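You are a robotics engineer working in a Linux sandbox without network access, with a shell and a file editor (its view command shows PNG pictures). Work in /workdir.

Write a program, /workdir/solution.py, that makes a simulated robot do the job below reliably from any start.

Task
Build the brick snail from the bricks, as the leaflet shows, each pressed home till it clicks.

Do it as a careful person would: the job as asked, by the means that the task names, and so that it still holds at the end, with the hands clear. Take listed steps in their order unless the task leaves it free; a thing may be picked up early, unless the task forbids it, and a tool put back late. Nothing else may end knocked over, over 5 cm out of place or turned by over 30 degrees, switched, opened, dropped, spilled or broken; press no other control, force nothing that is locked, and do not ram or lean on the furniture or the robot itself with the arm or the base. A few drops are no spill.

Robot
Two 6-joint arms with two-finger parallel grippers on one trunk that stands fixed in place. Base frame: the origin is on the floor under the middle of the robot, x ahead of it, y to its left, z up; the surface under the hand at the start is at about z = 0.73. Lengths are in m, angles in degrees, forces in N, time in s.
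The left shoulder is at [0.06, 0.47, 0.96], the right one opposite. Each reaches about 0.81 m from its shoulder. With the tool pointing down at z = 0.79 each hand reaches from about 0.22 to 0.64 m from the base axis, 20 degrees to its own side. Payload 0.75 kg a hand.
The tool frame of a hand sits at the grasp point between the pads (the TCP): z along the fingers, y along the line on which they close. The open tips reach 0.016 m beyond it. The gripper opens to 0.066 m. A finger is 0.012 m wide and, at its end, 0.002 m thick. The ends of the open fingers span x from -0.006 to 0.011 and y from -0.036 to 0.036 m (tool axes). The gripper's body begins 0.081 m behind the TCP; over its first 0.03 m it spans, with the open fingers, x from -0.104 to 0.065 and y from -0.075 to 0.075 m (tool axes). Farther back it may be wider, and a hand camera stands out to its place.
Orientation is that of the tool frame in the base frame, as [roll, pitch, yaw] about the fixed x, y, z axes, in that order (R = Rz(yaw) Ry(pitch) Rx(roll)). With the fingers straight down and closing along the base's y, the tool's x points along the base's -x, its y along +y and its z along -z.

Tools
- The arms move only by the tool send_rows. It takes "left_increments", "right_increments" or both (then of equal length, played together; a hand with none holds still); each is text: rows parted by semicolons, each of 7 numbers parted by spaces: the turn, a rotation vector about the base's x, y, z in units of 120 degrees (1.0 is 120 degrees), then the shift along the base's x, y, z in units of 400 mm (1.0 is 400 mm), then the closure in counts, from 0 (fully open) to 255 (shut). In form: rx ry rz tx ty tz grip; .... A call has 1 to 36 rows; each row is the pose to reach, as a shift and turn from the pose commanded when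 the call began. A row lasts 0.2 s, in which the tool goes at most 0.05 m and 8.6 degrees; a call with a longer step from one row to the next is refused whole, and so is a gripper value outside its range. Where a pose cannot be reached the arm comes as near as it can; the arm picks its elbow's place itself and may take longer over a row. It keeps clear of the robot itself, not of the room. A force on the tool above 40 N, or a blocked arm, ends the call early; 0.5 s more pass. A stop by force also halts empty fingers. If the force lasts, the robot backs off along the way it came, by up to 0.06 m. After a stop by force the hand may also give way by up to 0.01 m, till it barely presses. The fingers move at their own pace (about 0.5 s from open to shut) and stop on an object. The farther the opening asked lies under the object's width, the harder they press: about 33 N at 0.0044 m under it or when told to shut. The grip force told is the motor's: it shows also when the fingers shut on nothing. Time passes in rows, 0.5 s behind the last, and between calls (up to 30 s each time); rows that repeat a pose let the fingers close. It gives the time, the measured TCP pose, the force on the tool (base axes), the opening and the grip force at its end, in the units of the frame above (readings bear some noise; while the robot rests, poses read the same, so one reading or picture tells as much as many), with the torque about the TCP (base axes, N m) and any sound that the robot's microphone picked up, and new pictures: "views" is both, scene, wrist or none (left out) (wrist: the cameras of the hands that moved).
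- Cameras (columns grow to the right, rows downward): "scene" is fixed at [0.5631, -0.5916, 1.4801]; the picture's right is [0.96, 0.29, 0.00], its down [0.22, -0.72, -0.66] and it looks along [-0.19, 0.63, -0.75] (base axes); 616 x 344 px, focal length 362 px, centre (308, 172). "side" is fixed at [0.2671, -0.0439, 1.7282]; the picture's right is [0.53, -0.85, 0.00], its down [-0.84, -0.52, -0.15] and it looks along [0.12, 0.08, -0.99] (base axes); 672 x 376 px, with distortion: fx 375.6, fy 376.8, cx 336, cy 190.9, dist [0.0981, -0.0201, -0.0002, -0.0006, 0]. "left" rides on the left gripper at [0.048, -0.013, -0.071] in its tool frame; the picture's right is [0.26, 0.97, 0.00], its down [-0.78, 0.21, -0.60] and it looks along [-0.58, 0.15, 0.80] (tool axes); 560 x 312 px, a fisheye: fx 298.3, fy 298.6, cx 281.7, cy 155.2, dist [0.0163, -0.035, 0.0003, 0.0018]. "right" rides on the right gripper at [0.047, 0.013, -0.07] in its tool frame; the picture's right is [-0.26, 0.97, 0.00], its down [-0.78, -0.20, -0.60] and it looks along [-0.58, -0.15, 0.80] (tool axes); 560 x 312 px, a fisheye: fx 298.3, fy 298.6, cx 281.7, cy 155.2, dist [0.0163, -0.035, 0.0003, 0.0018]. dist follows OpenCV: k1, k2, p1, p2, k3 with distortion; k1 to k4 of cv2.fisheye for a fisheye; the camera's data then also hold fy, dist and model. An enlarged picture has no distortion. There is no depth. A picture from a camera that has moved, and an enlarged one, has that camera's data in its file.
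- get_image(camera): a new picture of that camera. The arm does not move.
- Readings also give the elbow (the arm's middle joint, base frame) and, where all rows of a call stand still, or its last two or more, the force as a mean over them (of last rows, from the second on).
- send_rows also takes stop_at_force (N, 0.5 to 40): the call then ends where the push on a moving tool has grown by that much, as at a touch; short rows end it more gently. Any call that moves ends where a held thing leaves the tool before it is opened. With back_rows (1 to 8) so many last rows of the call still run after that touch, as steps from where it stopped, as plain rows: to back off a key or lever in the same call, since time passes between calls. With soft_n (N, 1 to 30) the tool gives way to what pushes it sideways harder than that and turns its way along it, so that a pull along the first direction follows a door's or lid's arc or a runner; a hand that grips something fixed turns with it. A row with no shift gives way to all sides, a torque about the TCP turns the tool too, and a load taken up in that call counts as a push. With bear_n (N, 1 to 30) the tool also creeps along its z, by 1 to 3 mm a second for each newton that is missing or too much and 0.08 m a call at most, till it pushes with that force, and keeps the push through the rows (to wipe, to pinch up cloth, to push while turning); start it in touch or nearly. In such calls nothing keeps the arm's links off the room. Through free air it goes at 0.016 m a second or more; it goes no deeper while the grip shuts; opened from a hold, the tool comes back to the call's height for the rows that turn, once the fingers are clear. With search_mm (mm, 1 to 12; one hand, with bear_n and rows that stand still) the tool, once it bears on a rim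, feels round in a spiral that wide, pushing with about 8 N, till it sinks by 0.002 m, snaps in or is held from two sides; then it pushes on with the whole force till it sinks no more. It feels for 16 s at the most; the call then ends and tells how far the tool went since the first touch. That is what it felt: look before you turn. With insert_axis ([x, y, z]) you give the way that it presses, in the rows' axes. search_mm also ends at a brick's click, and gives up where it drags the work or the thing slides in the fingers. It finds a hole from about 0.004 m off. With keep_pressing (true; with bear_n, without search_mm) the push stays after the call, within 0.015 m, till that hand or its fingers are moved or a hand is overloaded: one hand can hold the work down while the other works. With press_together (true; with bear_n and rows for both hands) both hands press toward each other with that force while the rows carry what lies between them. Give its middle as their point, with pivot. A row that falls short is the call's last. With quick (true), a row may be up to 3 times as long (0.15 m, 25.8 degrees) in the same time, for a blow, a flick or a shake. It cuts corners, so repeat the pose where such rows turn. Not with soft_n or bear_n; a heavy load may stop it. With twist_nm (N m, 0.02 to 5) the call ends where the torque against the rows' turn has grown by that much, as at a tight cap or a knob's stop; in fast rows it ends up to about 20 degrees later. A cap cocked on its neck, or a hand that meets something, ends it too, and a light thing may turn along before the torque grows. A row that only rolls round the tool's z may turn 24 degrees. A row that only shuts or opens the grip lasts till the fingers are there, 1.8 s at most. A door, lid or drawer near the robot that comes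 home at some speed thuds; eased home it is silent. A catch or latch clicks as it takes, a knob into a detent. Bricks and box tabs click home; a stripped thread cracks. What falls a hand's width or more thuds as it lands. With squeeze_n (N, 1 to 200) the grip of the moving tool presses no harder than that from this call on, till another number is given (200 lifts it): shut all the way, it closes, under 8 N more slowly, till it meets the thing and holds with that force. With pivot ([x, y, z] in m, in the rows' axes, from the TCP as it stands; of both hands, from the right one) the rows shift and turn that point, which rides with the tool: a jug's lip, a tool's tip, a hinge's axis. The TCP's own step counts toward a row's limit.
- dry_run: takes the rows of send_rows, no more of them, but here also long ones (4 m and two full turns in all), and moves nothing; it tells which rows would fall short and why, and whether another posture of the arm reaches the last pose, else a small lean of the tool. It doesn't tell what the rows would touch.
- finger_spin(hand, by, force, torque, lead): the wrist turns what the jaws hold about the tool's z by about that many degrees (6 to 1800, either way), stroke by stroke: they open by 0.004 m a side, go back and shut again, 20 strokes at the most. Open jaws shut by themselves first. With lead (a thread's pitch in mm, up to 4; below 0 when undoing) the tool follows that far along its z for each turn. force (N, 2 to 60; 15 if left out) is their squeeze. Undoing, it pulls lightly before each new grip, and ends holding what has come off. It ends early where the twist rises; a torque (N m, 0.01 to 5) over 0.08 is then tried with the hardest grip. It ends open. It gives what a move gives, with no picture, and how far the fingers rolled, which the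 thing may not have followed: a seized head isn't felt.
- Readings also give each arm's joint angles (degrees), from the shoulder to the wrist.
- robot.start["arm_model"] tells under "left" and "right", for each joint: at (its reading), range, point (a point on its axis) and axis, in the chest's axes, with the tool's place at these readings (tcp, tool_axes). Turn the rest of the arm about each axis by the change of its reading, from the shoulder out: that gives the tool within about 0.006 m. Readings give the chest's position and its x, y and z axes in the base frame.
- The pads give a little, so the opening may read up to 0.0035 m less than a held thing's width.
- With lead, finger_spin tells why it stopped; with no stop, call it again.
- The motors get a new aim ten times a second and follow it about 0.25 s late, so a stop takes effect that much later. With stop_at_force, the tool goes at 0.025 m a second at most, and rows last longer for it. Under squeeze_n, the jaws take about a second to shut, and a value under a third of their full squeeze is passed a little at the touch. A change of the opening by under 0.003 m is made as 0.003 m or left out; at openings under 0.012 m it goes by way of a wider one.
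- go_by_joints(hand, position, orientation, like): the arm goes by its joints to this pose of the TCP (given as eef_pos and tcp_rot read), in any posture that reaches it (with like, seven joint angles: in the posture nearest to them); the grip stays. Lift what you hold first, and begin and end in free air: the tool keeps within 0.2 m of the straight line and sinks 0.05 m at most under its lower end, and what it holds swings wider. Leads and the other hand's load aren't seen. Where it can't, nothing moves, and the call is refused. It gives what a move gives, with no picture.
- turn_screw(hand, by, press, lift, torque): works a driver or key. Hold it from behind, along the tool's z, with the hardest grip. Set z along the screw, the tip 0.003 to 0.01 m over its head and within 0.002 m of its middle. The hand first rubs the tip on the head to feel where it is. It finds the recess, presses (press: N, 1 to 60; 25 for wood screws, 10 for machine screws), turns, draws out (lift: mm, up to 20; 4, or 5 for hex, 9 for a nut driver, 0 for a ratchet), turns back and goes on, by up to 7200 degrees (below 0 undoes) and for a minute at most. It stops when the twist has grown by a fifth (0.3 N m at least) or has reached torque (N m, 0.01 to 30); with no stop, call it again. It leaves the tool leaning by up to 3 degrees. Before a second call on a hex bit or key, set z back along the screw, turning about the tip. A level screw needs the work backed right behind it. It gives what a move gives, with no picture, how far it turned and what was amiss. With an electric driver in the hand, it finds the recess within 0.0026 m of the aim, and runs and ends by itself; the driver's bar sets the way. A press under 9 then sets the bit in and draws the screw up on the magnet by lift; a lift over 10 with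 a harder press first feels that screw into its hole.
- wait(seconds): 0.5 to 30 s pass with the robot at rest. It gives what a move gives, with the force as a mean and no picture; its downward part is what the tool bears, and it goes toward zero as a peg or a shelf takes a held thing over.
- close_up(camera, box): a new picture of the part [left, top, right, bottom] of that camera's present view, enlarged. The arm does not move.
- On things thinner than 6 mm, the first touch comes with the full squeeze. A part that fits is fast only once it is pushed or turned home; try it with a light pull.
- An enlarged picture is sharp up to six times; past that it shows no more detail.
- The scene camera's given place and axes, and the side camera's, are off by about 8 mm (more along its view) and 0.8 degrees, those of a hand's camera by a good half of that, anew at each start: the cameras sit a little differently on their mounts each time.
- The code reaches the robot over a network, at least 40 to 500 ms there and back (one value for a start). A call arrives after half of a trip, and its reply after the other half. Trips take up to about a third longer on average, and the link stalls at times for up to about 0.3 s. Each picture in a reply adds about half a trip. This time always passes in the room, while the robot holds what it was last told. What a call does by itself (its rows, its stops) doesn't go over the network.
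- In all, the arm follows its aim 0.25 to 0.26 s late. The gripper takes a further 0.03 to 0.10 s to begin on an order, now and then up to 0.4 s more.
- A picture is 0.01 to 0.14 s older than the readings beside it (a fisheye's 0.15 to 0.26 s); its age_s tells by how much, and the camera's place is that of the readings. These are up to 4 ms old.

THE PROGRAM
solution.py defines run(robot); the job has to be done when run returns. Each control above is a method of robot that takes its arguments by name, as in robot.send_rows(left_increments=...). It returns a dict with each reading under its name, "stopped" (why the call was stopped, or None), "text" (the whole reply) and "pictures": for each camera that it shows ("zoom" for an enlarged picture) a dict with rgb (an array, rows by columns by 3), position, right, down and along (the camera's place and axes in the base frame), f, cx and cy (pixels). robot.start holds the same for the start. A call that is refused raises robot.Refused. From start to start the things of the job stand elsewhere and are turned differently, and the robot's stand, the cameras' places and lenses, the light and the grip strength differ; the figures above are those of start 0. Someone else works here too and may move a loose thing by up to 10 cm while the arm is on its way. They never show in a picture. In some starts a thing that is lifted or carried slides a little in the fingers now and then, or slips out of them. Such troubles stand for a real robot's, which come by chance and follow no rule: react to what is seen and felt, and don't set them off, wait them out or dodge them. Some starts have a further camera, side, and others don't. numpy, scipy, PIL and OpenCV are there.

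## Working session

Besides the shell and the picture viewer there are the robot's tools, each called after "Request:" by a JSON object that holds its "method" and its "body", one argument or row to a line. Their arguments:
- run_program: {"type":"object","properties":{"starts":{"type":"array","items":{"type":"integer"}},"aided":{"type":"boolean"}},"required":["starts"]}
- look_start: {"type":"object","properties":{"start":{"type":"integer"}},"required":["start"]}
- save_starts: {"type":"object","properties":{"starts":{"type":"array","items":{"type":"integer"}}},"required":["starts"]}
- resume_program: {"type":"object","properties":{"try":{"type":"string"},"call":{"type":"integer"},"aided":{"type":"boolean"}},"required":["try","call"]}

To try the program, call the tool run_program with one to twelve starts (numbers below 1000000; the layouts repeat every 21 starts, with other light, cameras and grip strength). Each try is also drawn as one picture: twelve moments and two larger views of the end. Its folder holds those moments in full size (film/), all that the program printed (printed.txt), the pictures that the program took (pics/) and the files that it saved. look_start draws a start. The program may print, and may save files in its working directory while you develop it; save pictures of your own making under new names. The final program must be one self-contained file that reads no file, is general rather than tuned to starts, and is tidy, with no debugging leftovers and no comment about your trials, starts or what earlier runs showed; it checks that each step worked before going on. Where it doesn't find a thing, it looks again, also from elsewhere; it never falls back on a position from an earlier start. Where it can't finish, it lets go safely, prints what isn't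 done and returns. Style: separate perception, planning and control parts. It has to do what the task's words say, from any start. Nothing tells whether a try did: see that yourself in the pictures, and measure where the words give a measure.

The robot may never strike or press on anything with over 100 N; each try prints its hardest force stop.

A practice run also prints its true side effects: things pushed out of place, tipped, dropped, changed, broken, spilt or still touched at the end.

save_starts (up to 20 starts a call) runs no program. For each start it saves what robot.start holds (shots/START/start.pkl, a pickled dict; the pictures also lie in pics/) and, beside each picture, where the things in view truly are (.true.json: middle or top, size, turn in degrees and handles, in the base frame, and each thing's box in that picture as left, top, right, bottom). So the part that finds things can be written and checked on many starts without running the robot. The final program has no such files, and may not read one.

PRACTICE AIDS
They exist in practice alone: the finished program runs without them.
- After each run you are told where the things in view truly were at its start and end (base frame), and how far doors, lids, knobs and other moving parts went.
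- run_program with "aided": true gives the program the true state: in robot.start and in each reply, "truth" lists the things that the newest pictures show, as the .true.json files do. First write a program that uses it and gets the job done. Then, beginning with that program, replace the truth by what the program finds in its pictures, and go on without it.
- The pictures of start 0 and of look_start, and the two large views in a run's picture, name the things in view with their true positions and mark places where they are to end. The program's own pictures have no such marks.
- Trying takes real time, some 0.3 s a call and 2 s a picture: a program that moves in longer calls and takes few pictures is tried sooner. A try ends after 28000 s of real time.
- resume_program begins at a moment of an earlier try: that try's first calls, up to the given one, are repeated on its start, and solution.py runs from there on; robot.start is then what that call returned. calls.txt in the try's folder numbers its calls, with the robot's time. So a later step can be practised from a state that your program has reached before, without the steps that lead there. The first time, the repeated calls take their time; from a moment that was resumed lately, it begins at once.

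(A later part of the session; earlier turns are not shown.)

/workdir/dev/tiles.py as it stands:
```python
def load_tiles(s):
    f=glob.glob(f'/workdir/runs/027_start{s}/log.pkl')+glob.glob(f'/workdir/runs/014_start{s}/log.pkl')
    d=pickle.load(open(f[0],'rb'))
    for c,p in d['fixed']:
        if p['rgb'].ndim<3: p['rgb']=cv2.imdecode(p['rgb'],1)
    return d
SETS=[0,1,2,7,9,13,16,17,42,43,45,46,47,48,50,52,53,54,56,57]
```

```bash
cd /workdir && wc -l src/*.py && cat dev/mk.sh && cat dev/t_dead.py && cat dev/simplan.py | head -80
```

```text
   112 src/a_geometry.py
   199 src/b_shapes.py
   240 src/c_tracking.py
   115 src/d_hand_eye.py
   391 src/e_finding.py
    73 src/f_kinematics.py
   504 src/g_plans.py
   268 src/h_arm.py
   419 src/i_hand.py
   308 src/k_job.py
  2629 total
#!/bin/bash
# usage: mk.sh [extra files]  -> solution.py = sources + debug helpers + extras ; mk.sh final -> clean
cd /workdir
if [ "$1" = final ]; then cat src/[a-y]_*.py | grep -v '#D$' > solution.py; else cat src/[a-y]_*.py dev/dbg.py "$@" > solution.py; fi
python3 -m py_compile solution.py && echo built
exec(open('/workdir/dev/lib.py').read())
C,b,L=load_ck('/workdir/runs/052_start310/ck_1756.1.pkl')
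p=[q for q in L.loose if q.kind is FOUR and q.colour=='yellow'][0]
for c in C:
    g=grasps(c,L,p);print('grasps',[(round(x.cost,1),np.round((p.pose@x.tool)[:2,2],2)) for x in g[:5]])
for o in L.without(p).loose:
    t0=time.time()
    W=L.without(o)
    g=[grasps(c,W,p)[:1] for c in C]
    r=plan_relay(C,b,W,p)
    print(o,o.pose[:2,3],[[round(x.cost,1) for x in y] for y in g],None if not r else r.target[:2,3],'own',bool(plan_relay(C,b,L,o)),'%.1fs'%(time.time()-t0))
print('drag',plan_drag(C,L,p))
cv2.imwrite('/tmp/dead.png',draw_layout(L,'',900))
exec(open("/workdir/dev/lib.py").read());exec(open('/workdir/dev/tiles.py').read())
KINDS=[TWO,THREE,FOUR,SLOPE,ROUND,PLATE];d=pickle.load(open('/workdir/shots/0/start.pkl','rb'))
C=[Chain(d['arm_model'][s],shift(0,0,.96)) for s in('left','right')]
def get_layout(s):
    d=load_tiles(s);top=from_above([View(p) for c,p in d['fixed'] if c=='side'])
    F,F2=([Sighting(KINDS[f[0]],*f[1:]) for f in pickle.load(open(f'/tmp/F_{s}_{cam}.pkl','rb'))] for cam in('side','scene'))
    if len(F)<15: F=merged(F,F2)
    L=Layout();L.take_in(Census([f.pose for f in F if f.kind is PLATE][0],allot(F,LEAFLET,[]),Ground(top,top,F)));return L
if __name__=='__main__':
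  for s in map(int,sys.argv[1:]) if len(sys.argv)>1 else SETS:
    t0=time.time();L=get_layout(s);site=plan_site(C,L);out=[]
    if not site: print(s,'NO SITE');continue
    b,L.plate.pose,goal=site;out.append('%s %s'%('LR'[C.index(b)],np.round(difference(goal,L.plate.pose)[[0,1,5]]/[MM,MM,DEG])))
    def relay(p,keep=()):
        plan=plan_relay(C,b,L,p,keep)
        if plan:
            c,g,tg=plan;p.pose=tg;out.append('%s%.1f@%d'%('LR'[C.index(c)],g.cost,np.arccos(-g.tool[2,2])/DEG));return True
        can=any(g.cost<RISKY for c in C for g in grasps(c,L,p))
        dr=None if can else plan_drag(C,L,p)
        if dr: p.pose=shift(*dr.move)@p.pose;out.append('DRAG%s%s@%d'%('LR'[C.index(dr.chain)],np.round(dr.move[:2]/MM),np.arccos(-dr.tool[2,2])/DEG));return True
        w=plan_making_way(C,b,L,p,keep)
        if w: out.append('WAY');return relay(*w)
        out.append('FAIL-'+str(p)+str([len(grasps(c,L,p)) for c in C]));cv2.imwrite('/tmp/fail_%d.png'%s,draw_layout(L,str(p),900));return False
    if goal is not L.plate.pose:
        for p in in_the_way(L,goal): relay(p,sweep(L.plate.pose,goal))
        out.append('plate%d'%len(grasps(b,L,L.plate)));L.plate.pose=goal
    for place in LEAFLET:
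        for k in range(5):
            o=[(building_grasp(b,L,p,place),p) for p in L.loose if p.matches(place)]
            g,p=min(o,key=lambda o:o[0].cost if o[0] else 1e9)
            if g or not relay(p): break
        out.append(('(%.1f)'%g.cost if g.cost>1.5 else '.') if g else 'NONE');L.loose.remove(p);L.built.append(place)
    print(s,s%21,' '.join(out),'%.0fs'%(time.time()-t0),flush=True)
```

```bash
cd /workdir && cat src/g_plans.py
```

```text
# ======================================================================================
# Planning: grasps, free spots and the plate's place.
# ======================================================================================

DOWN = pose(turn((0, np.pi, 0)))
GRIP_DEPTH = 11.5 * MM
STUD_SPAN = PITCH + 2 * STUD_OUTER
FULL_OPENING = 66 * MM
PICK_REACH, SEAT_REACH = 0.59, 0.56
BODY_FRONT = 0.255
AMPLE, SCANT = 7 * MM, 1.5 * MM
RISKY = 4.5
JOINT_MARGINS = np.array([14, 1.5, 8, 14, 14, 14]) * DEG

Column = namedtuple("Column", "pose half top")
Hold = namedtuple("Hold", "cost tool width rest", defaults=[np.eye(4)])
Grasp = namedtuple("Grasp", "cost tool opening rest")
Relay = namedtuple("Relay", "chain grasp target")
Drag = namedtuple("Drag", "chain tool move")


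def column_of(kind, frame):
    """The upright box that a part takes up."""
    corners = apply(frame, np.r_[kind.corners, kind.studs])
    across = unit(max(frame[:2, :3].T, key=norm))
    footprint = flat_pose(0, 0, 0, np.arctan2(across[1], across[0]))
    inside = apply(inverse(footprint), corners)
    low, high = inside.min(0), inside.max(0)
    return Column(footprint @ shift(*(low + high)[:2] / 2), (high - low)[:2] / 2, high[2])


def level_gaps(points, column):
    outside = np.abs(apply(inverse(column.pose), points)[..., :2]) - column.half
    return np.linalg.norm(np.maximum(outside, 0), axis=-1) + np.minimum(outside.max(-1), 0)


def clearance(points, columns):
    """How near the points come to the columns. Height above a column counts as room."""
    return min([np.maximum(level_gaps(points, c), 2 * (points[..., 2] - c.top)).min() for c in columns], default=1.0)


def hand_body():
    """Points on the fingers' rail, the camera, the housing opposite it and the wrist, in the tool's frame."""
    rail = [(x, y, z) for x, z in ((-38, -99), (-28, -81), (-7, -81), (14, -81), (28, -99)) for y in range(-75, 76, 15)]
    camera = [(x, y, z) for x, z in ((30, -80), (45, -69), (55, -69), (65, -78)) for y in (-24, -8, 8, 24)]
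    housing = [(x, y, z) for x, z in ((-60, -114), (-82, -104), (-104, -96), (-114, -114)) for y in (-22, 0, 22)]
    wrist = [(52 * np.cos(a), 52 * np.sin(a), z) for a in np.arange(12) * 30 * DEG for z in (-150, -185, -220)]
    return MM * np.array(rail + camera + housing + wrist)


HAND_BODY = hand_body()
FINGER = MM * np.array([(share * (6 + 0.34 * min(h, 56)), side * (2.5 + 0.43 * min(h, 56)), 16 - h)
                        for h in (0, 4, 8, 12, 18, 26, 36, 46, 56, 66, 76, 86)
                        for share in (-1, -0.5, 0, 0.5, 1) for side in (0, 1)])


def hand_points(opening):
    return np.concatenate([*on_fingers(FINGER, opening), HAND_BODY])


def block_arm(view, chain, q):
    """Marks what an arm hides of a fixed camera's view. Its upper part is bent at a corner behind the elbow."""
    ball = unit(np.array([step for step in itertools.product((-1, 0, 1), repeat=3) if any(step)]))
    elbow, wrist, tool = chain.links(q)
    corner = chain.shoulder + 0.95 * (chain.links(q - (0, chain.crook, 0, 0, 0, 0))[0] - chain.shoulder)
    rods = [(chain.shoulder - 0.1 * UP, chain.shoulder, 60 * MM), (chain.shoulder, corner, 33 * MM),
            (corner, elbow, 56 * MM), (elbow, wrist, 50 * MM)]
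    bodies = [np.r_[start + radius * ball, end + radius * ball] for start, end, radius in rods]
    for body in bodies + [np.r_[wrist + 60 * MM * ball, apply(tool, hand_points(FULL_OPENING))]]:
        view.block(apply(inverse(view.frame), body))


def uncovering_poses(picture, chain, first, others):
    """The few of the other poses in which an arm lets a fixed camera see what it hides in the first."""
    def shown(tool):
        view = View(picture)
        block_arm(view, chain, chain.solve(tool))
        return view.shows(view.pixels(AREA), 0)

    seen, options, chosen = shown(first), [(shown(tool), tool) for tool in others], []
    while True:
        more, tool = max(options, key=lambda option: (option[0] & ~seen).sum())
        if (more & ~seen).mean() < 0.01:
            return chosen
        seen, chosen = seen | more, chosen + [tool]


def hand_room(tool, opening, columns, moves=np.zeros(3)):
    """The hand's room at this pose and on these moves from it. Its body is less surely placed than its fingers."""
    points = apply(tool, hand_points(opening)) + moves
    fingers, body = np.split(points, [-len(HAND_BODY)], axis=-2)
    return min(clearance(fingers, columns), (clearance(body, columns) - 4 * MM) / 2,
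               3 * (points[..., 2].min() - TABLE - 3 * MM))


class Layout:
    """What is known of the things on the table.

    `doubted` are poses where a brick was looked for in vain, `foiled` are tool poses where a grasp went wrong,
    and `lost` is a brick that has got away, at its last known pose.
    """

    def __init__(self):
        self.ground = self.plate = self.lost = None
        self.loose, self.built = [], []
        self.doubted, self.foiled = [], []

    def take_in(self, census):
        """Notes where things are now. The ends of a bare plate keep their names."""
        plate = census.plate
        if self.plate and not self.built:
            plate = max((plate @ twin for twin in PLATE.twins()), key=lambda twin: twin[:3, 0] @ self.plate.pose[:3, 0])
        self.plate, self.loose, self.ground = Piece("green", PLATE, plate), census.loose + self.strays(), census.ground

    def lose(self, piece, frame):
        self.loose, self.lost = self.without(piece).loose, Piece(piece.colour, piece.kind, frame)

    def strays(self):
        return [piece for piece in self.loose if piece.astray]

    def unprovided(self, pieces):
        """The empty places that are left when each of these pieces has been given one."""
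        places = self.missing()
        for piece in pieces:
            places.remove(next(filter(piece.matches, places)))
        return places

    def model(self):
        return PLATE.alone + [(brick.kind, brick.pose) for brick in self.built]

    def missing(self):
        return [place for place in LEAFLET if place not in self.built]

    def failures(self, tool):
        return sum(apart(tool, other) < 20 * MM and norm(difference(tool, other)[3:]) < 12 * DEG
                   for other in self.foiled)

    def without(self, piece):
        other = copy.copy(self)
        other.loose = [loose for loose in self.loose if loose is not piece]
        return other

    def columns(self, but=(), near=None, within=0.2):
        parts = [(piece.kind, piece.pose) for piece in self.loose + [self.plate] if piece not in but]
        parts += [(brick.kind, self.plate.pose @ brick.pose) for brick in self.built]
        return self.ground.blocks + [column_of(kind, at) for kind, at in parts
                                     if near is None or apart(at, near) < within + kind.half[0]]


def strain(chain, tool):
    """The cost of a low tool pose near the end of the arm's reach or near the robot's body; infinite past them."""
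    q = chain.solve(tool) - chain.bias
    spare = np.minimum(q - chain.limits[:, 0], chain.limits[:, 1] - q)
    stretch = chain.stretch(tool)
    if stretch > PICK_REACH or (spare < JOINT_MARGINS).any() or q[4] < 16 * DEG:
        return np.inf
    told = chain.forward(q)
    jutting = 60 * MM * max(told[0, 0], 0) ** 2 * np.clip(4 * told[0, 2], 0, 1)
    ahead = apply(told, -0.1 * UP)[0] - BODY_FRONT + 16 * MM * told[0, 0] ** 2 - jutting
    excesses = (stretch - 0.55) / 0.04, (8 * DEG - spare[1]) / (4 * DEG), (20 * MM - ahead) / (12 * MM)
    return sum(max(excess, 0) ** 2 for excess in excesses) + abs(q[5]) / 8 if ahead > 0 else np.inf


def within_reach(chain, tool):
    return strain(chain, tool) < np.inf


def holds(kind, for_building):
    """Ways to take an upright part, with the tool's pose in the part's frame."""
    if kind is PLATE:
        places = [(i * PITCH, j * PITCH) for i in range(-5, 6) for j in (-2, 0, 2)]
        for (x, y), quarter, lean in itertools.product(places, range(4), (0, -15, 15, -25, 25)):
            tips = flat_pose(x, y, PLATE_HEIGHT + 1 * MM, quarter * np.pi / 2) @ pose(turn((0, lean * DEG, 0)))
            yield Hold(8 * np.hypot(x, y) + abs(lean) / 15, tips @ shift(z=FINGER_TIP) @ DOWN, STUD_SPAN)
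        return
    crosswise = kind is TWO or (kind is THREE and not for_building)
    yaws = range(0, 360, 15 if kind is ROUND else 90 if crosswise else 180)
    leans = [(0, 0)] if for_building else itertools.product(range(-40, 41, 5), (0, -10, 10))
    for yaw, (lean, sideways) in itertools.product(yaws, leans):
        length, width = kind.half if yaw % 180 == 0 else kind.half[::-1]
        spare = min(max(length - 16 * MM, 0), 6 * MM if for_building else np.inf)
        for along in {0, -spare, spare}:
            depth = GRIP_DEPTH if for_building else 10 * MM if sideways else 8 * MM + abs(lean) * 0.08 * MM
            tips = shift(-3 * MM if kind is SLOPE else 0) @ flat_pose(0, 0, depth, yaw * DEG) @ shift(along)
            tool = tips @ pose(turn((0, lean * DEG, 0)) @ turn((sideways * DEG, 0, 0))) @ shift(z=FINGER_TIP) @ DOWN
            cost = (lean / 25) ** 2 + abs(sideways) / 4 + 40 * abs(along)
            yield Hold(cost, tool, 2 * width + abs(sideways) * 0.2 * MM)


def righting_holds(kind, frame):
    """Ways to take a brick that lies toppled at this pose, each with the rest in which it is then set down.

    Leaning one way to take it and the other way to let go, the hand turns it by up to a quarter turn about the line
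    on which the fingers close; the last of the way it may tip by itself. A brick that can only be taken by its top
    and bottom is first stood on end. The last choice is to move it without turning it up.
    """
    up = frame[2, :3]
    x, y, z = np.eye(3)
    sides = [twin[:3, 1] for twin in kind.twins(24)] if kind is ROUND else [y, -y] + [x, -x] * (kind in (TWO, THREE))
    axes = [(axis, z) for axis in sides if abs(axis @ up) < (0.15 if kind is ROUND else 0.6)]
    axes += [(axis, up if axes else x) for axis in (z, -z) if abs(axis @ up) < 0.6]
    for axis, wanted in axes:
        now, extent = unit(up - (up @ axis) * axis), kind.outline @ axis
        core = np.r_[kind.studs.mean(0)[:2], kind.height / 2]
        core += ((extent.min() + extent.max()) / 2 - core @ axis) * axis
        angle = np.arctan2(axis @ np.cross(now, wanted), now @ wanted) / DEG
        turns = [np.clip(way, -90, 90) for way in (angle, angle - np.copysign(360, angle)) if 20 < abs(way) < 200]
        ways = [(3 * abs(share - 0.5) + 2.5 * (1 - part), share * part * way, part * way)
                for way in turns for part in (1, 0.72) for share in (0.25, 0.33, 0.42, 0.5, 0.58, 0.67, 0.75)]
        ways += [(2.6 + abs(lean) / 40, lean, 0) for lean in (0, -15, 15, -30, 30)]
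        for (cost, lean, way), short in itertools.product(ways, (0, 3 * MM, 6 * MM)):
            back, then = turn(lean * DEG * axis) @ now, turn(way * DEG * axis) @ now
            tool = pose(np.array([np.cross(back, axis), axis, -back]).T, core + (FINGER_TIP - 3 * MM + short) * back)
            rest = kind.resting(np.array([axis, np.cross(then, axis), then]))
            if hand_room(raised(rest @ tool, TABLE), np.ptp(extent) + 10 * MM, []) > 2 * SCANT:
                yield Hold(cost + 100 * short, tool, np.ptp(extent), rest)


def cramp(room):
    """The cost of passing things with no more room than this."""
    return (max(AMPLE - room, 0) / (3 * MM)) ** 2 if room >= SCANT else np.inf


def rate_hold(chain, layout, tool, width, columns, margins=(8 * MM, 5 * MM, 3 * MM)):
    """The cost of bringing the open hand to this pose, and the best opening for it."""
    effort = strain(chain, tool) + max(unit((chain.shoulder - tool[:3, 3])[:2]) @ tool[:2, 2], 0)
    if effort == np.inf:
        return np.inf, 0.0
    safety, opening = -1.0, 0.0
    for margin in margins:
        trial = min(width + 2 * margin, FULL_OPENING)
        room = min(hand_room(tool, trial, columns), (trial - width) / 2)
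        safety, opening = max((safety, opening), (room, trial))
        if room >= margin - 1e-6:
            break
    return effort + cramp(safety) + 3 * layout.failures(tool), opening


def grasps(chain, layout, piece, for_building=False):
    """All ways in which this arm can take a piece, the best first."""
    columns = layout.columns([piece], piece.pose)
    margins = (2.4 * MM,) if piece.kind is PLATE else (8 * MM, 5 * MM, 3 * MM)
    options = righting_holds(piece.kind, piece.pose) if toppled(piece.pose) else holds(piece.kind, for_building)
    found = []
    for hold in sorted(options, key=lambda hold: hold.cost):
        if found and hold.cost > found[0].cost + 2 and piece.kind is not PLATE:
            break
        extra, opening = rate_hold(chain, layout, piece.pose @ hold.tool, hold.width, columns, margins)
        if extra < np.inf:
            found = sorted(found + [Grasp(hold.cost + extra, hold.tool, opening, hold.rest)],
                           key=lambda grasp: grasp.cost)
    return found


def seatings(chain, layout, place, hold):
    """The poses, in the plate's frame, in which a brick so held can be set on its place, with costs, the best first."""
    found = []
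    for twin in place.kind.twins(24):
        target = place.pose @ twin
        closing = (target @ hold)[:3, 1]
        across_the_wall = abs(closing[0 if place.kind is ROUND else 1]) > 0.99
        effort = strain(chain, layout.plate.pose @ target @ hold) if across_the_wall else np.inf
        if effort < np.inf:
            found.append((effort + 100 * apart(target @ hold, shift(*footing(place))), target))
    return sorted(found, key=lambda option: option[0])


def building_grasp(chain, layout, piece, place):
    """The best grasp with which the piece can go straight to its place, if there is a good one."""
    if toppled(piece.pose) or not piece.matches(place):
        return None
    options = [grasp._replace(cost=grasp.cost + cost) for grasp in grasps(chain, layout, piece, for_building=True)
               for cost, _ in seatings(chain, layout, place, grasp.tool)]
    return min(options, key=lambda grasp: grasp.cost, default=None)


def next_holds(builder, layout, piece, rest):
    """The holds with which the building arm could go on with a brick that rests so."""
    if toppled(rest):
        return sorted(righting_holds(piece.kind, rest), key=lambda hold: hold.cost)[:8]
    place, options = next(filter(piece.matches, layout.missing())), list(holds(piece.kind, for_building=True))
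    return [hold for hold in options if seatings(builder, layout, place, hold.tool)] or options


def free_spots(chain, builder, layout, piece, keep_off=()):
    """Spots where the building arm can take a brick up again, the best first, with their costs.

    The building arm itself keeps the patch that both arms reach free, as far as it can.
    """
    spots = layout.ground.spots(18 * MM + norm(piece.kind.half))
    span = np.linalg.norm(spots[:, :2] - builder.shoulder[:2], axis=1)
    room = np.min([level_gaps(spots, column) for column in layout.columns([piece]) + list(keep_off)], axis=0)
    room -= norm(piece.kind.half)
    costs = (np.maximum(30 * MM - room, 0) / (10 * MM)) ** 2 + (np.maximum(span - 0.53, 0) / 0.03) ** 2
    costs += 4 * np.linalg.norm(spots[:, :2] - piece.pose[:2, 3], axis=1)
    if chain is builder:
        costs += 0.7 * (np.linalg.norm(spots[:, :2] - builder.shoulder[:2] * (1, -1), axis=1) < PICK_REACH + 0.04)
    good = np.flatnonzero((room > 8 * MM) & (span < PICK_REACH - 0.02) & (span > 0.25)
                          & (layout.ground.gap(spots) > 75 * MM))
    return [(costs[k], spots[k]) for k in good[np.argsort(costs[good])]]


def best_put_down(chain, builder, layout, piece, grasp, keep_off=()):
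    """Where this arm best sets down a brick that it holds so: (cost, the brick's pose or None).

    A brick is handed on to the building arm only once it is upright.
    """
    best, builder = (np.inf, None), chain if toppled(piece.pose) else builder
    lean, again = norm((grasp.rest @ grasp.tool)[:2, 2]), next_holds(builder, layout, piece, grasp.rest)
    for cost, spot in free_spots(chain, builder, layout, piece, keep_off):
        if cost > best[0]:
            break
        if norm((spot - chain.shoulder)[:2]) > PICK_REACH + chain.tool * lean + 0.02:
            continue
        columns = layout.columns([piece], shift(*spot))
        for yaw in range(0, 360, 20):
            target = flat_pose(*spot, yaw * DEG) @ grasp.rest
            extra, _ = rate_hold(chain, layout, target @ grasp.tool, grasp.opening - 10 * MM, columns, (5 * MM,))
            if cost + extra < best[0]:
                extra += min(hold.cost + rate_hold(builder, layout, target @ hold.tool, hold.width, columns)[0]
                             for hold in again)
                best = min(best, (cost + extra, target), key=lambda option: option[0])
    return best


def plan_relay(chains, builder, layout, piece, keep_off=()):
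    """How a brick is best carried to a free spot, or None."""
    best = np.inf, None
    for chain in chains:
        tried = set()
        for grasp in grasps(chain, layout, piece):
            lean = round(norm((grasp.rest @ grasp.tool)[:2, 2]), 1)
            if grasp.cost < min(best[0], RISKY) and lean not in tried:
                tried.add(lean)
                cost, target = best_put_down(chain, builder, layout, piece, grasp, keep_off)
                best = min(best, (grasp.cost + cost, Relay(chain, grasp, target)), key=lambda option: option[0])
    return best[1]


def plan_making_way(chains, builder, layout, piece, keep_off=()):
    """Another brick that keeps this one from being relayed and can be moved, and where that one must not go."""
    for other in sorted(layout.without(piece).loose, key=lambda other: apart(other.pose, piece.pose)):
        relay = plan_relay(chains, builder, layout.without(other), piece, keep_off)
        if relay:
            needed = [Column(at, piece.kind.half + 15 * MM, TABLE)
                      for at in (piece.pose, relay.target)] + list(keep_off)
            if plan_relay(chains, builder, layout, other, needed):
                return other, needed
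    return None


def touches(chain, layout, piece):
    """Poses, in a brick's frame, in which the shut fingers rest between its studs, with costs, the best first."""
    studs, found = piece.kind.studs, []
    columns = layout.columns([piece], piece.pose)
    gaps = [studs.mean(0)] if len(studs) <= 4 else [studs[k:k + 4].mean(0) for k in range(0, len(studs) - 2, 2)]
    outward = np.arctan2(*(piece.pose[:3, 3] - chain.shoulder)[1::-1])
    ways = [np.pi, *(outward + np.arange(-40, 41, 10) * DEG)]
    for gap, way, lean in itertools.product(gaps, ways, np.arange(0, 41, 5) * DEG):
        tips = flat_pose(*gap[:2], piece.kind.height, way - yaw_of(piece.pose)) @ pose(turn((0, -lean, 0)))
        tips = tips @ shift(5 * MM * np.sin(lean))
        tool = raised(tips, 3 * MM * np.sin(lean)) @ shift(z=FINGER_TIP) @ DOWN
        for hold in (tool @ flat_pose(0, 0, 0, roll) for roll in np.arange(4) * np.pi / 2):
            at = piece.pose @ hold
            cost = (lean / (25 * DEG)) ** 2 + abs(at[2, 1]) + strain(chain, at) + 3 * layout.failures(at)
            if cost < np.inf:
                found.append((cost + cramp(hand_room(at, 0, columns)), hold))
    return sorted((option for option in found if option[0] < np.inf), key=lambda option: option[0])


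def plan_drag(chains, layout, piece):
    """How a brick that cannot be gripped where it lies is best drawn over the table by the finger ends, or None."""
    columns, others = layout.columns([piece], piece.pose), layout.without(piece)
    outline = apply(piece.pose, piece.kind.point[~piece.kind.on_rim][::4]) * (1, 1, 0)
    cramped = min(clearance(outline, columns), 12 * MM) - 0.1 * MM
    options = {chain: touches(chain, layout, piece)[:6] for chain in chains}
    best = np.inf, None
    for length, angle in itertools.product(np.arange(30, 120, 20) * MM, np.arange(0, 360, 20) * DEG):
        move = length * np.array([np.cos(angle), np.sin(angle), 0])
        steps = np.linspace(0, move, 8)[:, None]
        if min(clearance(outline + steps, columns), layout.ground.room(outline + move).min()) < cramped:
            continue
        moved = Piece(piece.colour, piece.kind, shift(*move) @ piece.pose)
        drags = [(cost + 10 * length + cramp(hand_room(piece.pose @ tool, 0, columns, steps[1:])),
                  Drag(chain, tool, move))
                 for chain in chains for cost, tool in options[chain] if within_reach(chain, moved.pose @ tool)]
        cost, drag = min(drags, key=lambda option: option[0], default=(np.inf, None))
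        if cost < best[0]:
            then = min((grasp.cost for chain in chains for grasp in grasps(chain, others, moved)[:1]), default=np.inf)
            best = min(best, (cost + then if then < RISKY else np.inf, drag), key=lambda option: option[0])
    return best[1]


def seat_margins(chain, plate, places, moves=np.zeros((1, 3))):
    """For each move of the plate from this pose: by how much all these places are then well within reach."""
    seats = np.array([(plate @ place.pose)[:3, 3] for place in places]) + moves[:, None]
    wrists = seats + UP * (GRIP_DEPTH + FINGER_TIP + 10 * MM + chain.tool)
    return np.minimum(SEAT_REACH - np.linalg.norm(wrists - chain.shoulder, axis=2),
                      seats[..., 0] - BODY_FRONT - 30 * MM).min(1)


def sweep(start, goal):
    """Columns over the ground that the plate covers on its way."""
    step = difference(goal, start)
    return [Column(nudged(start, share * step), PLATE.half, TABLE + PLATE_HEIGHT) for share in np.linspace(0, 1, 6)]


def in_the_way(layout, goal):
    path = sweep(layout.plate.pose, goal)
    outlines = [apply(piece.pose, piece.kind.corners) for piece in layout.loose]
    return [piece for piece, corners in zip(layout.loose, outlines)
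            if min(level_gaps(corners, column).min() for column in path) < 12 * MM]


def plan_site(chains, layout):
    """The arm that builds, and the plate's pose now and for building; a bare plate has no front or back."""
    options = []
    ticks = np.arange(-14, 15) * 15 * MM
    moves = np.array(list(itertools.product(ticks, ticks, [0])))
    outline = PLATE.point[~PLATE.on_rim][::8]
    for chain, twin in itertools.product(chains, [np.eye(4)] if layout.built else PLATE.twins()):
        start = layout.plate.pose @ twin
        out_of_reach = sum(apart(piece.pose, shift(*chain.shoulder)) > PICK_REACH - 0.02 for piece in layout.loose)
        if seat_margins(chain, start, layout.missing()) > 0:
            options.append((0.3 * out_of_reach, chain, start, start))
        for yaw in np.arange(-60, 61, 15) * DEG:
            turned = nudged(start, np.r_[0, 0, 0, UP * yaw])
            margins = seat_margins(chain, turned, layout.missing(), moves)
            on_table = layout.ground.room(apply(turned, outline) + moves[:, None]).min(1) > 12 * MM
            for move in moves[on_table & (margins > 12 * MM) & (margins < 60 * MM)]:
                options.append((0.3 * out_of_reach + 1 + 12 * norm(move) + abs(yaw),
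                                chain, start, shift(*move) @ turned))
    best = np.inf, None
    for cost, chain, start, goal in sorted(options, key=lambda option: option[0]):
        if cost > best[0]:
            break
        if goal is not start:
            cost += len(in_the_way(layout, goal @ inverse(start) @ layout.plate.pose))
            if layout.ground.gap(apply(goal, outline)).min() < 45 * MM:
                continue
        best = min(best, (cost, (chain, start, goal)), key=lambda option: option[0])
    return best[1]


def passing_height(chain, layout, start, goal, points):
    """The height at which the TCP takes these points of the hand and its load clear over all on the way."""
    postures = np.linspace(chain.solve(start), chain.solve(goal), 13)
    relative = np.concatenate([points @ chain.forward(q)[:3, :3].T for q in postures])
    radius = np.linalg.norm(relative[:, :2], axis=1)
    path = np.linspace(start[:3, 3], goal[:3, 3], 40)
    height = TABLE + BRICK_HEIGHT + STUD_HEIGHT - relative[:, 2].min()
    for column in layout.columns():
        near = radius > level_gaps(path, column).min() - 20 * MM
        if near.any():
            height = max(height, column.top - relative[near, 2].min())
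    return height + 14 * MM


def viewpoints(chains, layout, spot):
    """Two ways, as (chain, tool pose), to look at a spot on the table from near by and from opposite sides."""
    tops = [column.top for column in layout.columns() if level_gaps(spot, column) < 0.11]
    height = max(tops + [STUD_LEVEL]) + 65 * MM
    options = []
    for chain, yaw in itertools.product(chains, np.arange(12) * 30 * DEG):
        tool = flat_pose(*spot[:2], height, yaw) @ shift(-0.2 * (height - TABLE)) @ DOWN
        if within_reach(chain, tool):
            options.append((strain(chain, tool), chain, tool))
    found = []
    for _ in range(min(len(options), 2)):
        found.append(min(options, key=lambda option: option[0] + sum(
            2 * tool[:3, 0] @ option[2][:3, 0] + (chain is not option[1]) for chain, tool in found))[1:])
    return found


def hiding_places(layout, piece):
    """Spots where a brick like this may lie that was not made out from afar, the likeliest first."""
    litter = [item.spot for item in layout.ground.litter if norm(item.tint - TINTS[piece.colour]) < 0.7]
    on_the_plate = apply(layout.plate.pose, [(x, 0, 0) for x in (-55 * MM, 55 * MM)])
    return litter[:6] + list(on_the_plate) + [frame[:3, 3] for frame in layout.doubted[-1:]]


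def open_side(layout, place):
    """The direction, in the plate's frame, that leads away from a place's neighbours in its layer."""
    offsets = [place.pose[:3, 3] - brick.pose[:3, 3] for brick in layout.built]
    beside = [offset for offset in offsets if abs(offset[2]) < 1 * MM]
    return unit(min(beside, key=norm)) if beside else np.array([1.0, 0, 0])


def pressing_spot(place):
    """Where the finger ends best press on a brick's studs, in the plate's frame."""
    studs = apply(place.pose, place.kind.studs.mean(0))
    return studs if place.kind is SLOPE else np.r_[footing(place)[:2], studs[2]]


def topmost(layout):
    """The built bricks that can be pressed from above, the latest first, but those on the overhang last."""
    def covers(upper, lower):
        return (upper.pose[2, 3] > lower.pose[2, 3]
                and level_gaps(pressing_spot(lower), column_of(upper.kind, upper.pose)) < PITCH - 1 * MM)

    bare = [brick for brick in reversed(layout.built) if not any(covers(other, brick) for other in layout.built)]
    return sorted(bare, key=lambda brick: brick.kind is ROUND)
```

```bash
cd /workdir && cat src/k_job.py
```

```text
# ======================================================================================
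# Control: the job.
# ======================================================================================

SETBACKS_PER_BRICK, MOST_PRESSES = 8, 3
# A fit or a plan that breaks down on a poor picture is dealt with like any other setback.
TROUBLES = Setback, ValueError, LookupError, RuntimeError, StopIteration, cv2.error


class Unfinished(Exception):
    """The job cannot go on."""


class Job:
    """`fresh` is the place whose brick is set but not yet checked; `clicked` and `home` hold those heard and seen."""

    def __init__(self, robot):
        self.robot, self.layout = robot, Layout()
        self.hands = [Hand(robot, side, self.layout) for side in ("left", "right")]
        self.chains = [hand.chain for hand in self.hands]
        pictures = robot.start["pictures"]
        self.fixed_cameras = {camera: pictures[camera] for camera in ("side", "scene") if camera in pictures}
        self.builder = self.fresh = None
        self.clicked, self.home = set(), set()

    def use(self, chain):
        """Takes the other arm out of the way and returns the hand of this one, ready for work."""
        hand, other = sorted(self.hands, key=lambda hand: hand.chain is not chain)
        if other.miss(other.parked) > 0.03:
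            other.stand_by()
        if hand.miss(hand.parked) < 0.03:
            hand.stand_by()
        if not hand.has_bearings:
            hand.take_bearings()
        return hand

    def close_ups(self, camera):
        """Enlarged views of the work area from a fixed camera, without what the arms hide."""
        boxes = zoom_boxes(View(self.fixed_cameras[camera]))
        views = [View(self.robot.close_up(camera=camera, box=box)["pictures"]["zoom"]) for box in boxes]
        for view, hand in itertools.product(views, self.hands):
            block_arm(view, hand.chain, hand.joints)
        return views

    def overviews(self):
        """Views from above: first those of the fixed cameras, then those of the hands from several places."""
        for hand in self.hands:
            hand.park()
        for camera, picture in self.fixed_cameras.items():
            views = self.close_ups(camera)
            for hand in self.hands:
                for tool in uncovering_poses(picture, hand.chain, hand.parked, hand.lookouts):
                    hand.stand_by()
                    hand.go(tool)
                    views += self.close_ups(camera)
                hand.park()
            yield from_above(views)
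        for hand in self.hands:
            hand.stand_by()
            hand.grip(FULL_OPENING)
            for lookout in hand.lookouts:
                hand.go(lookout)
                yield from_above([hand.look()])
            hand.park()

    def look_over(self):
        """Finds the plate and the upright bricks anew."""
        layout = self.layout
        places = layout.unprovided(layout.strays())
        census = survey(self.overviews(), layout.model(), places, layout.doubted, layout.ground)
        if not census:
            raise Setback("the plate is not to be seen")
        layout.take_in(census)
        draw_plan(self) #D

    def seek(self, piece, spots):
        """Looks from near by round these spots for a brick like this, lying anyhow. Returns whether one was found."""
        for spot in spots:
            finds = [self.use(chain).look_for(piece, np.r_[spot[:2], TABLE], viewpoint)
                     for chain, viewpoint in viewpoints(self.chains, self.layout, spot)]
            _, found = max(finds, key=lambda find: find[0], default=(0, None))
            if found is not None:
                self.take_back(Piece(piece.colour, piece.kind, found))
                return True
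        return False

    def take_back(self, piece):
        """Counts a brick that was found again among the built ones if it sits on its studs, else among the loose."""
        layout = self.layout
        place = layout.missing()[0]
        target = layout.plate.pose @ place.pose
        sideways, height = min(offset_from(target @ twin, piece.pose, place.kind) for twin in place.kind.twins())
        if piece.matches(place) and sideways < 2 * MM and height < HOME:
            self.count_in(place)
        else:
            if level_gaps(apply(piece.pose, piece.kind.outline), column_of(PLATE, layout.plate.pose)).min() > 2 * MM:
                piece.pose = piece.kind.settled(piece.pose)
            layout.loose.append(piece)

    def count_in(self, place):
        self.layout.built.append(place)
        self.fresh = place

    def write_off(self, place):
        """Takes a brick that is not on its studs out of the model, so that it is sought and set again."""
        self.layout.built.remove(place)
        self.layout.lose(place, self.layout.plate.pose @ place.pose)
        self.clicked.discard(place)
        self.home.discard(place)
        self.fresh = None if self.fresh is place else self.fresh
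        raise Setback(f"the {place} is not on its studs")

    def recover(self):
        """Frees the hands and finds the brick that got away, or else everything anew."""
        layout = self.layout
        self.free_hands()
        lost, layout.lost = layout.lost, None
        if lost and self.seek(lost, [lost.pose[:3, 3]]):
            return
        self.look_over()
        for place in layout.missing()[:1]:
            if not any(piece.matches(place) for piece in layout.loose):
                self.seek(place, hiding_places(layout, place))

    def relay(self, piece, keep_off=()):
        """Brings a brick a step nearer to lying where the building arm can take it."""
        plans = self.chains, self.builder, self.layout, piece, keep_off
        relay = plan_relay(*plans)
        if relay:
            return self.carry(piece, relay, keep_off)
        graspable = any(grasp.cost < RISKY for chain in self.chains for grasp in grasps(chain, self.layout, piece))
        drag = None if graspable or piece.kind is ROUND or piece.astray else plan_drag(self.chains, self.layout, piece)
        if drag:
            log('DRAG', piece, piece.pose[:2, 3], drag.move, 'lean', drag.tool[:2, 2]) #D
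            self.use(drag.chain).drag(piece, drag.tool, drag.move)
            return self.look_over()
        way = plan_making_way(*plans)
        if not way:
            if piece.astray:
                self.layout.lose(piece, piece.pose)
            raise Setback(f"the {piece} cannot be taken where it lies")
        log('WAY') #D
        return self.relay(*way)

    def carry(self, piece, relay, keep_off):
        hand = self.use(relay.chain)
        log('RELAY', piece, piece.pose[:3, 3], piece.pose[2, :3], hand.side, '%.2f' % relay.grasp.cost, relay.grasp.opening, 'lean', relay.grasp.tool[:2, 2]) #D
        if hand.pick_up(piece, relay.grasp):
            hand.put_down(self.free_pose(hand, keep_off, otherwise=relay.target))

    def free_pose(self, hand, keep_off=(), otherwise=None):
        """Where a hand best puts down the brick that it holds."""
        grasp = Grasp(0, inverse(hand.held), hand.opening + 10 * MM, hand.rest)
        _, target = best_put_down(hand.chain, self.builder, self.layout, hand.load, grasp, keep_off)
        log('  to', None if target is None else target[:2, 3]) #D
        return otherwise if target is None else target

    def prepare_site(self):
        """Sees to it that one arm reaches all places that are still empty."""
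        layout = self.layout
        for _ in range(8):
            if self.builder and seat_margins(self.builder, layout.plate.pose, layout.missing()) > -10 * MM:
                return
            site = plan_site(self.chains, layout)
            if not site:
                raise Setback("the plate cannot be brought within reach")
            self.builder, layout.plate.pose, goal = site
            log('SITE', self.builder.shoulder, fmt(difference(goal, layout.plate.pose))) #D
            if goal is not layout.plate.pose:
                obstacles = in_the_way(layout, goal)
                if obstacles:
                    self.relay(obstacles[0], sweep(layout.plate.pose, goal))
                else:
                    self.use(self.builder).slide_plate(goal)

    def fetch(self, place):
        """Gets a brick for this place into the building hand. Bricks that lie astray are dealt with first."""
        layout = self.layout
        for _ in range(9):
            self.mend()
            pieces = layout.strays() or [piece for piece in layout.loose if piece.matches(place)]
            if not pieces:
                raise Setback(f"no loose {place} is to be seen")
            options = [(building_grasp(self.builder, layout, piece, place), piece) for piece in pieces]
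            grasp, piece = min(options, key=lambda option: (option[0].cost if option[0] else np.inf,
                                                           apart(option[1].pose, shift(*self.builder.shoulder))))
            if grasp:
                hand = self.use(self.builder)
                log('PICK', piece, piece.pose[:2, 3], '%.2f' % grasp.cost, grasp.opening) #D
                if hand.pick_up(piece, grasp):
                    return hand
            else:
                self.relay(piece)
        raise Setback(f"the {place} cannot be brought within reach")

    def add(self, place):
        log('=====', place); checkpoint(self) #D
        self.prepare_site()
        hand = self.fetch(place)
        hand.set_brick(place)
        self.count_in(place)
        try:
            hand.let_go()
        finally:
            if "click" in hand.sounds:
                self.clicked.add(place)

    def make_fast(self, place):
        """Presses from above until the brick has clicked and is seen to be home, or can go no deeper."""
        hand = self.use(self.builder)
        for presses in range(MOST_PRESSES + 1):
            self.mend()
            rise = hand.inspect(place)
            if rise < HOME:
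                self.home.add(place)
            elif place not in self.clicked and (rise == np.inf or presses == MOST_PRESSES):
                self.write_off(place)
            if place in self.clicked & self.home or (presses and rise < FLUSH) or presses == MOST_PRESSES:
                break
            if hand.press_from_above(place):
                self.clicked.add(place)
            log('  TOP', hand.sounds) #D
        self.fresh = None

    def mend(self):
        """If a brick was heard to come off its studs, sees that all are there and presses until it has clicked back."""
        if not any(hand.popped for hand in self.hands):
            return
        hand = self.use(self.builder)
        for place in topmost(self.layout):
            if hand.inspect(place) == np.inf:
                self.forget_pop()
                self.write_off(place)
            clicked = hand.press_from_above(place)
            log('  MEND', place, hand.sounds) #D
            if clicked:
                break
        else:
            self.clicked -= set(topmost(self.layout))
        self.forget_pop()

    def forget_pop(self):
        for hand in self.hands:
            hand.popped = False

    def free_hands(self):
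        """Puts down what a hand still holds, on a free spot or else where it came from."""
        for hand in self.hands:
            if hand.load and hand.load.kind is not PLATE:
                last_seen = hand.slip_pose()
                if not hand.empty:
                    hand.go(raised(hand.tool, 15 * MM), pace=0.4)
                if hand.empty:
                    self.layout.lose(hand.load, last_seen)
                elif hand.tried_put_down:
                    hand.put_down(hand.load.pose)
                else:
                    hand.put_down(self.free_pose(hand, otherwise=hand.load.pose))
            if hand.load:
                hand.let_go()

    def build(self):
        setbacks, in_doubt = Counter(), True
        while self.fresh or self.layout.missing():
            try:
                if in_doubt:
                    self.recover()
                in_doubt = False
                if not self.fresh:
                    self.add(self.layout.missing()[0])
                self.make_fast(self.fresh)
            except TROUBLES as trouble:
                log('SETBACK', trouble, '' if isinstance(trouble, Setback) else __import__('traceback').format_exc()) #D
                place, in_doubt = self.fresh or self.layout.missing()[0], True
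                print(f"Setback with the {place}: {trouble}.")
                setbacks[place] += 1
                if setbacks[place] == SETBACKS_PER_BRICK:
                    raise Unfinished(f"the {place} could not be set") from None

    def withdraw(self):
        for step in [self.free_hands] + [hand.stand_by for hand in self.hands]:
            try:
                step()
            except TROUBLES as trouble:
                print(f"Setback in withdrawing: {trouble}.")

    def report(self):
        checked = self.clicked & self.home
        for place in LEAFLET:
            brick = f"the {place} of layer {round(place.pose[2, 3] / BRICK_HEIGHT) + 1}"
            if place not in self.layout.built:
                print(f"Not done: {brick} is not set.")
            elif place not in checked:
                print(f"Not sure: {brick} is set, but was not both heard and seen to go home.")
        if len(checked) == len(LEAFLET):
            print("The snail is built; every brick clicked and was seen in its place.")


def run(robot):
    job = Job(robot)
    try:
        job.build()
    except Unfinished as trouble:
        print(f"Stopped: {trouble}.")
    job.withdraw()
    job.report()
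```

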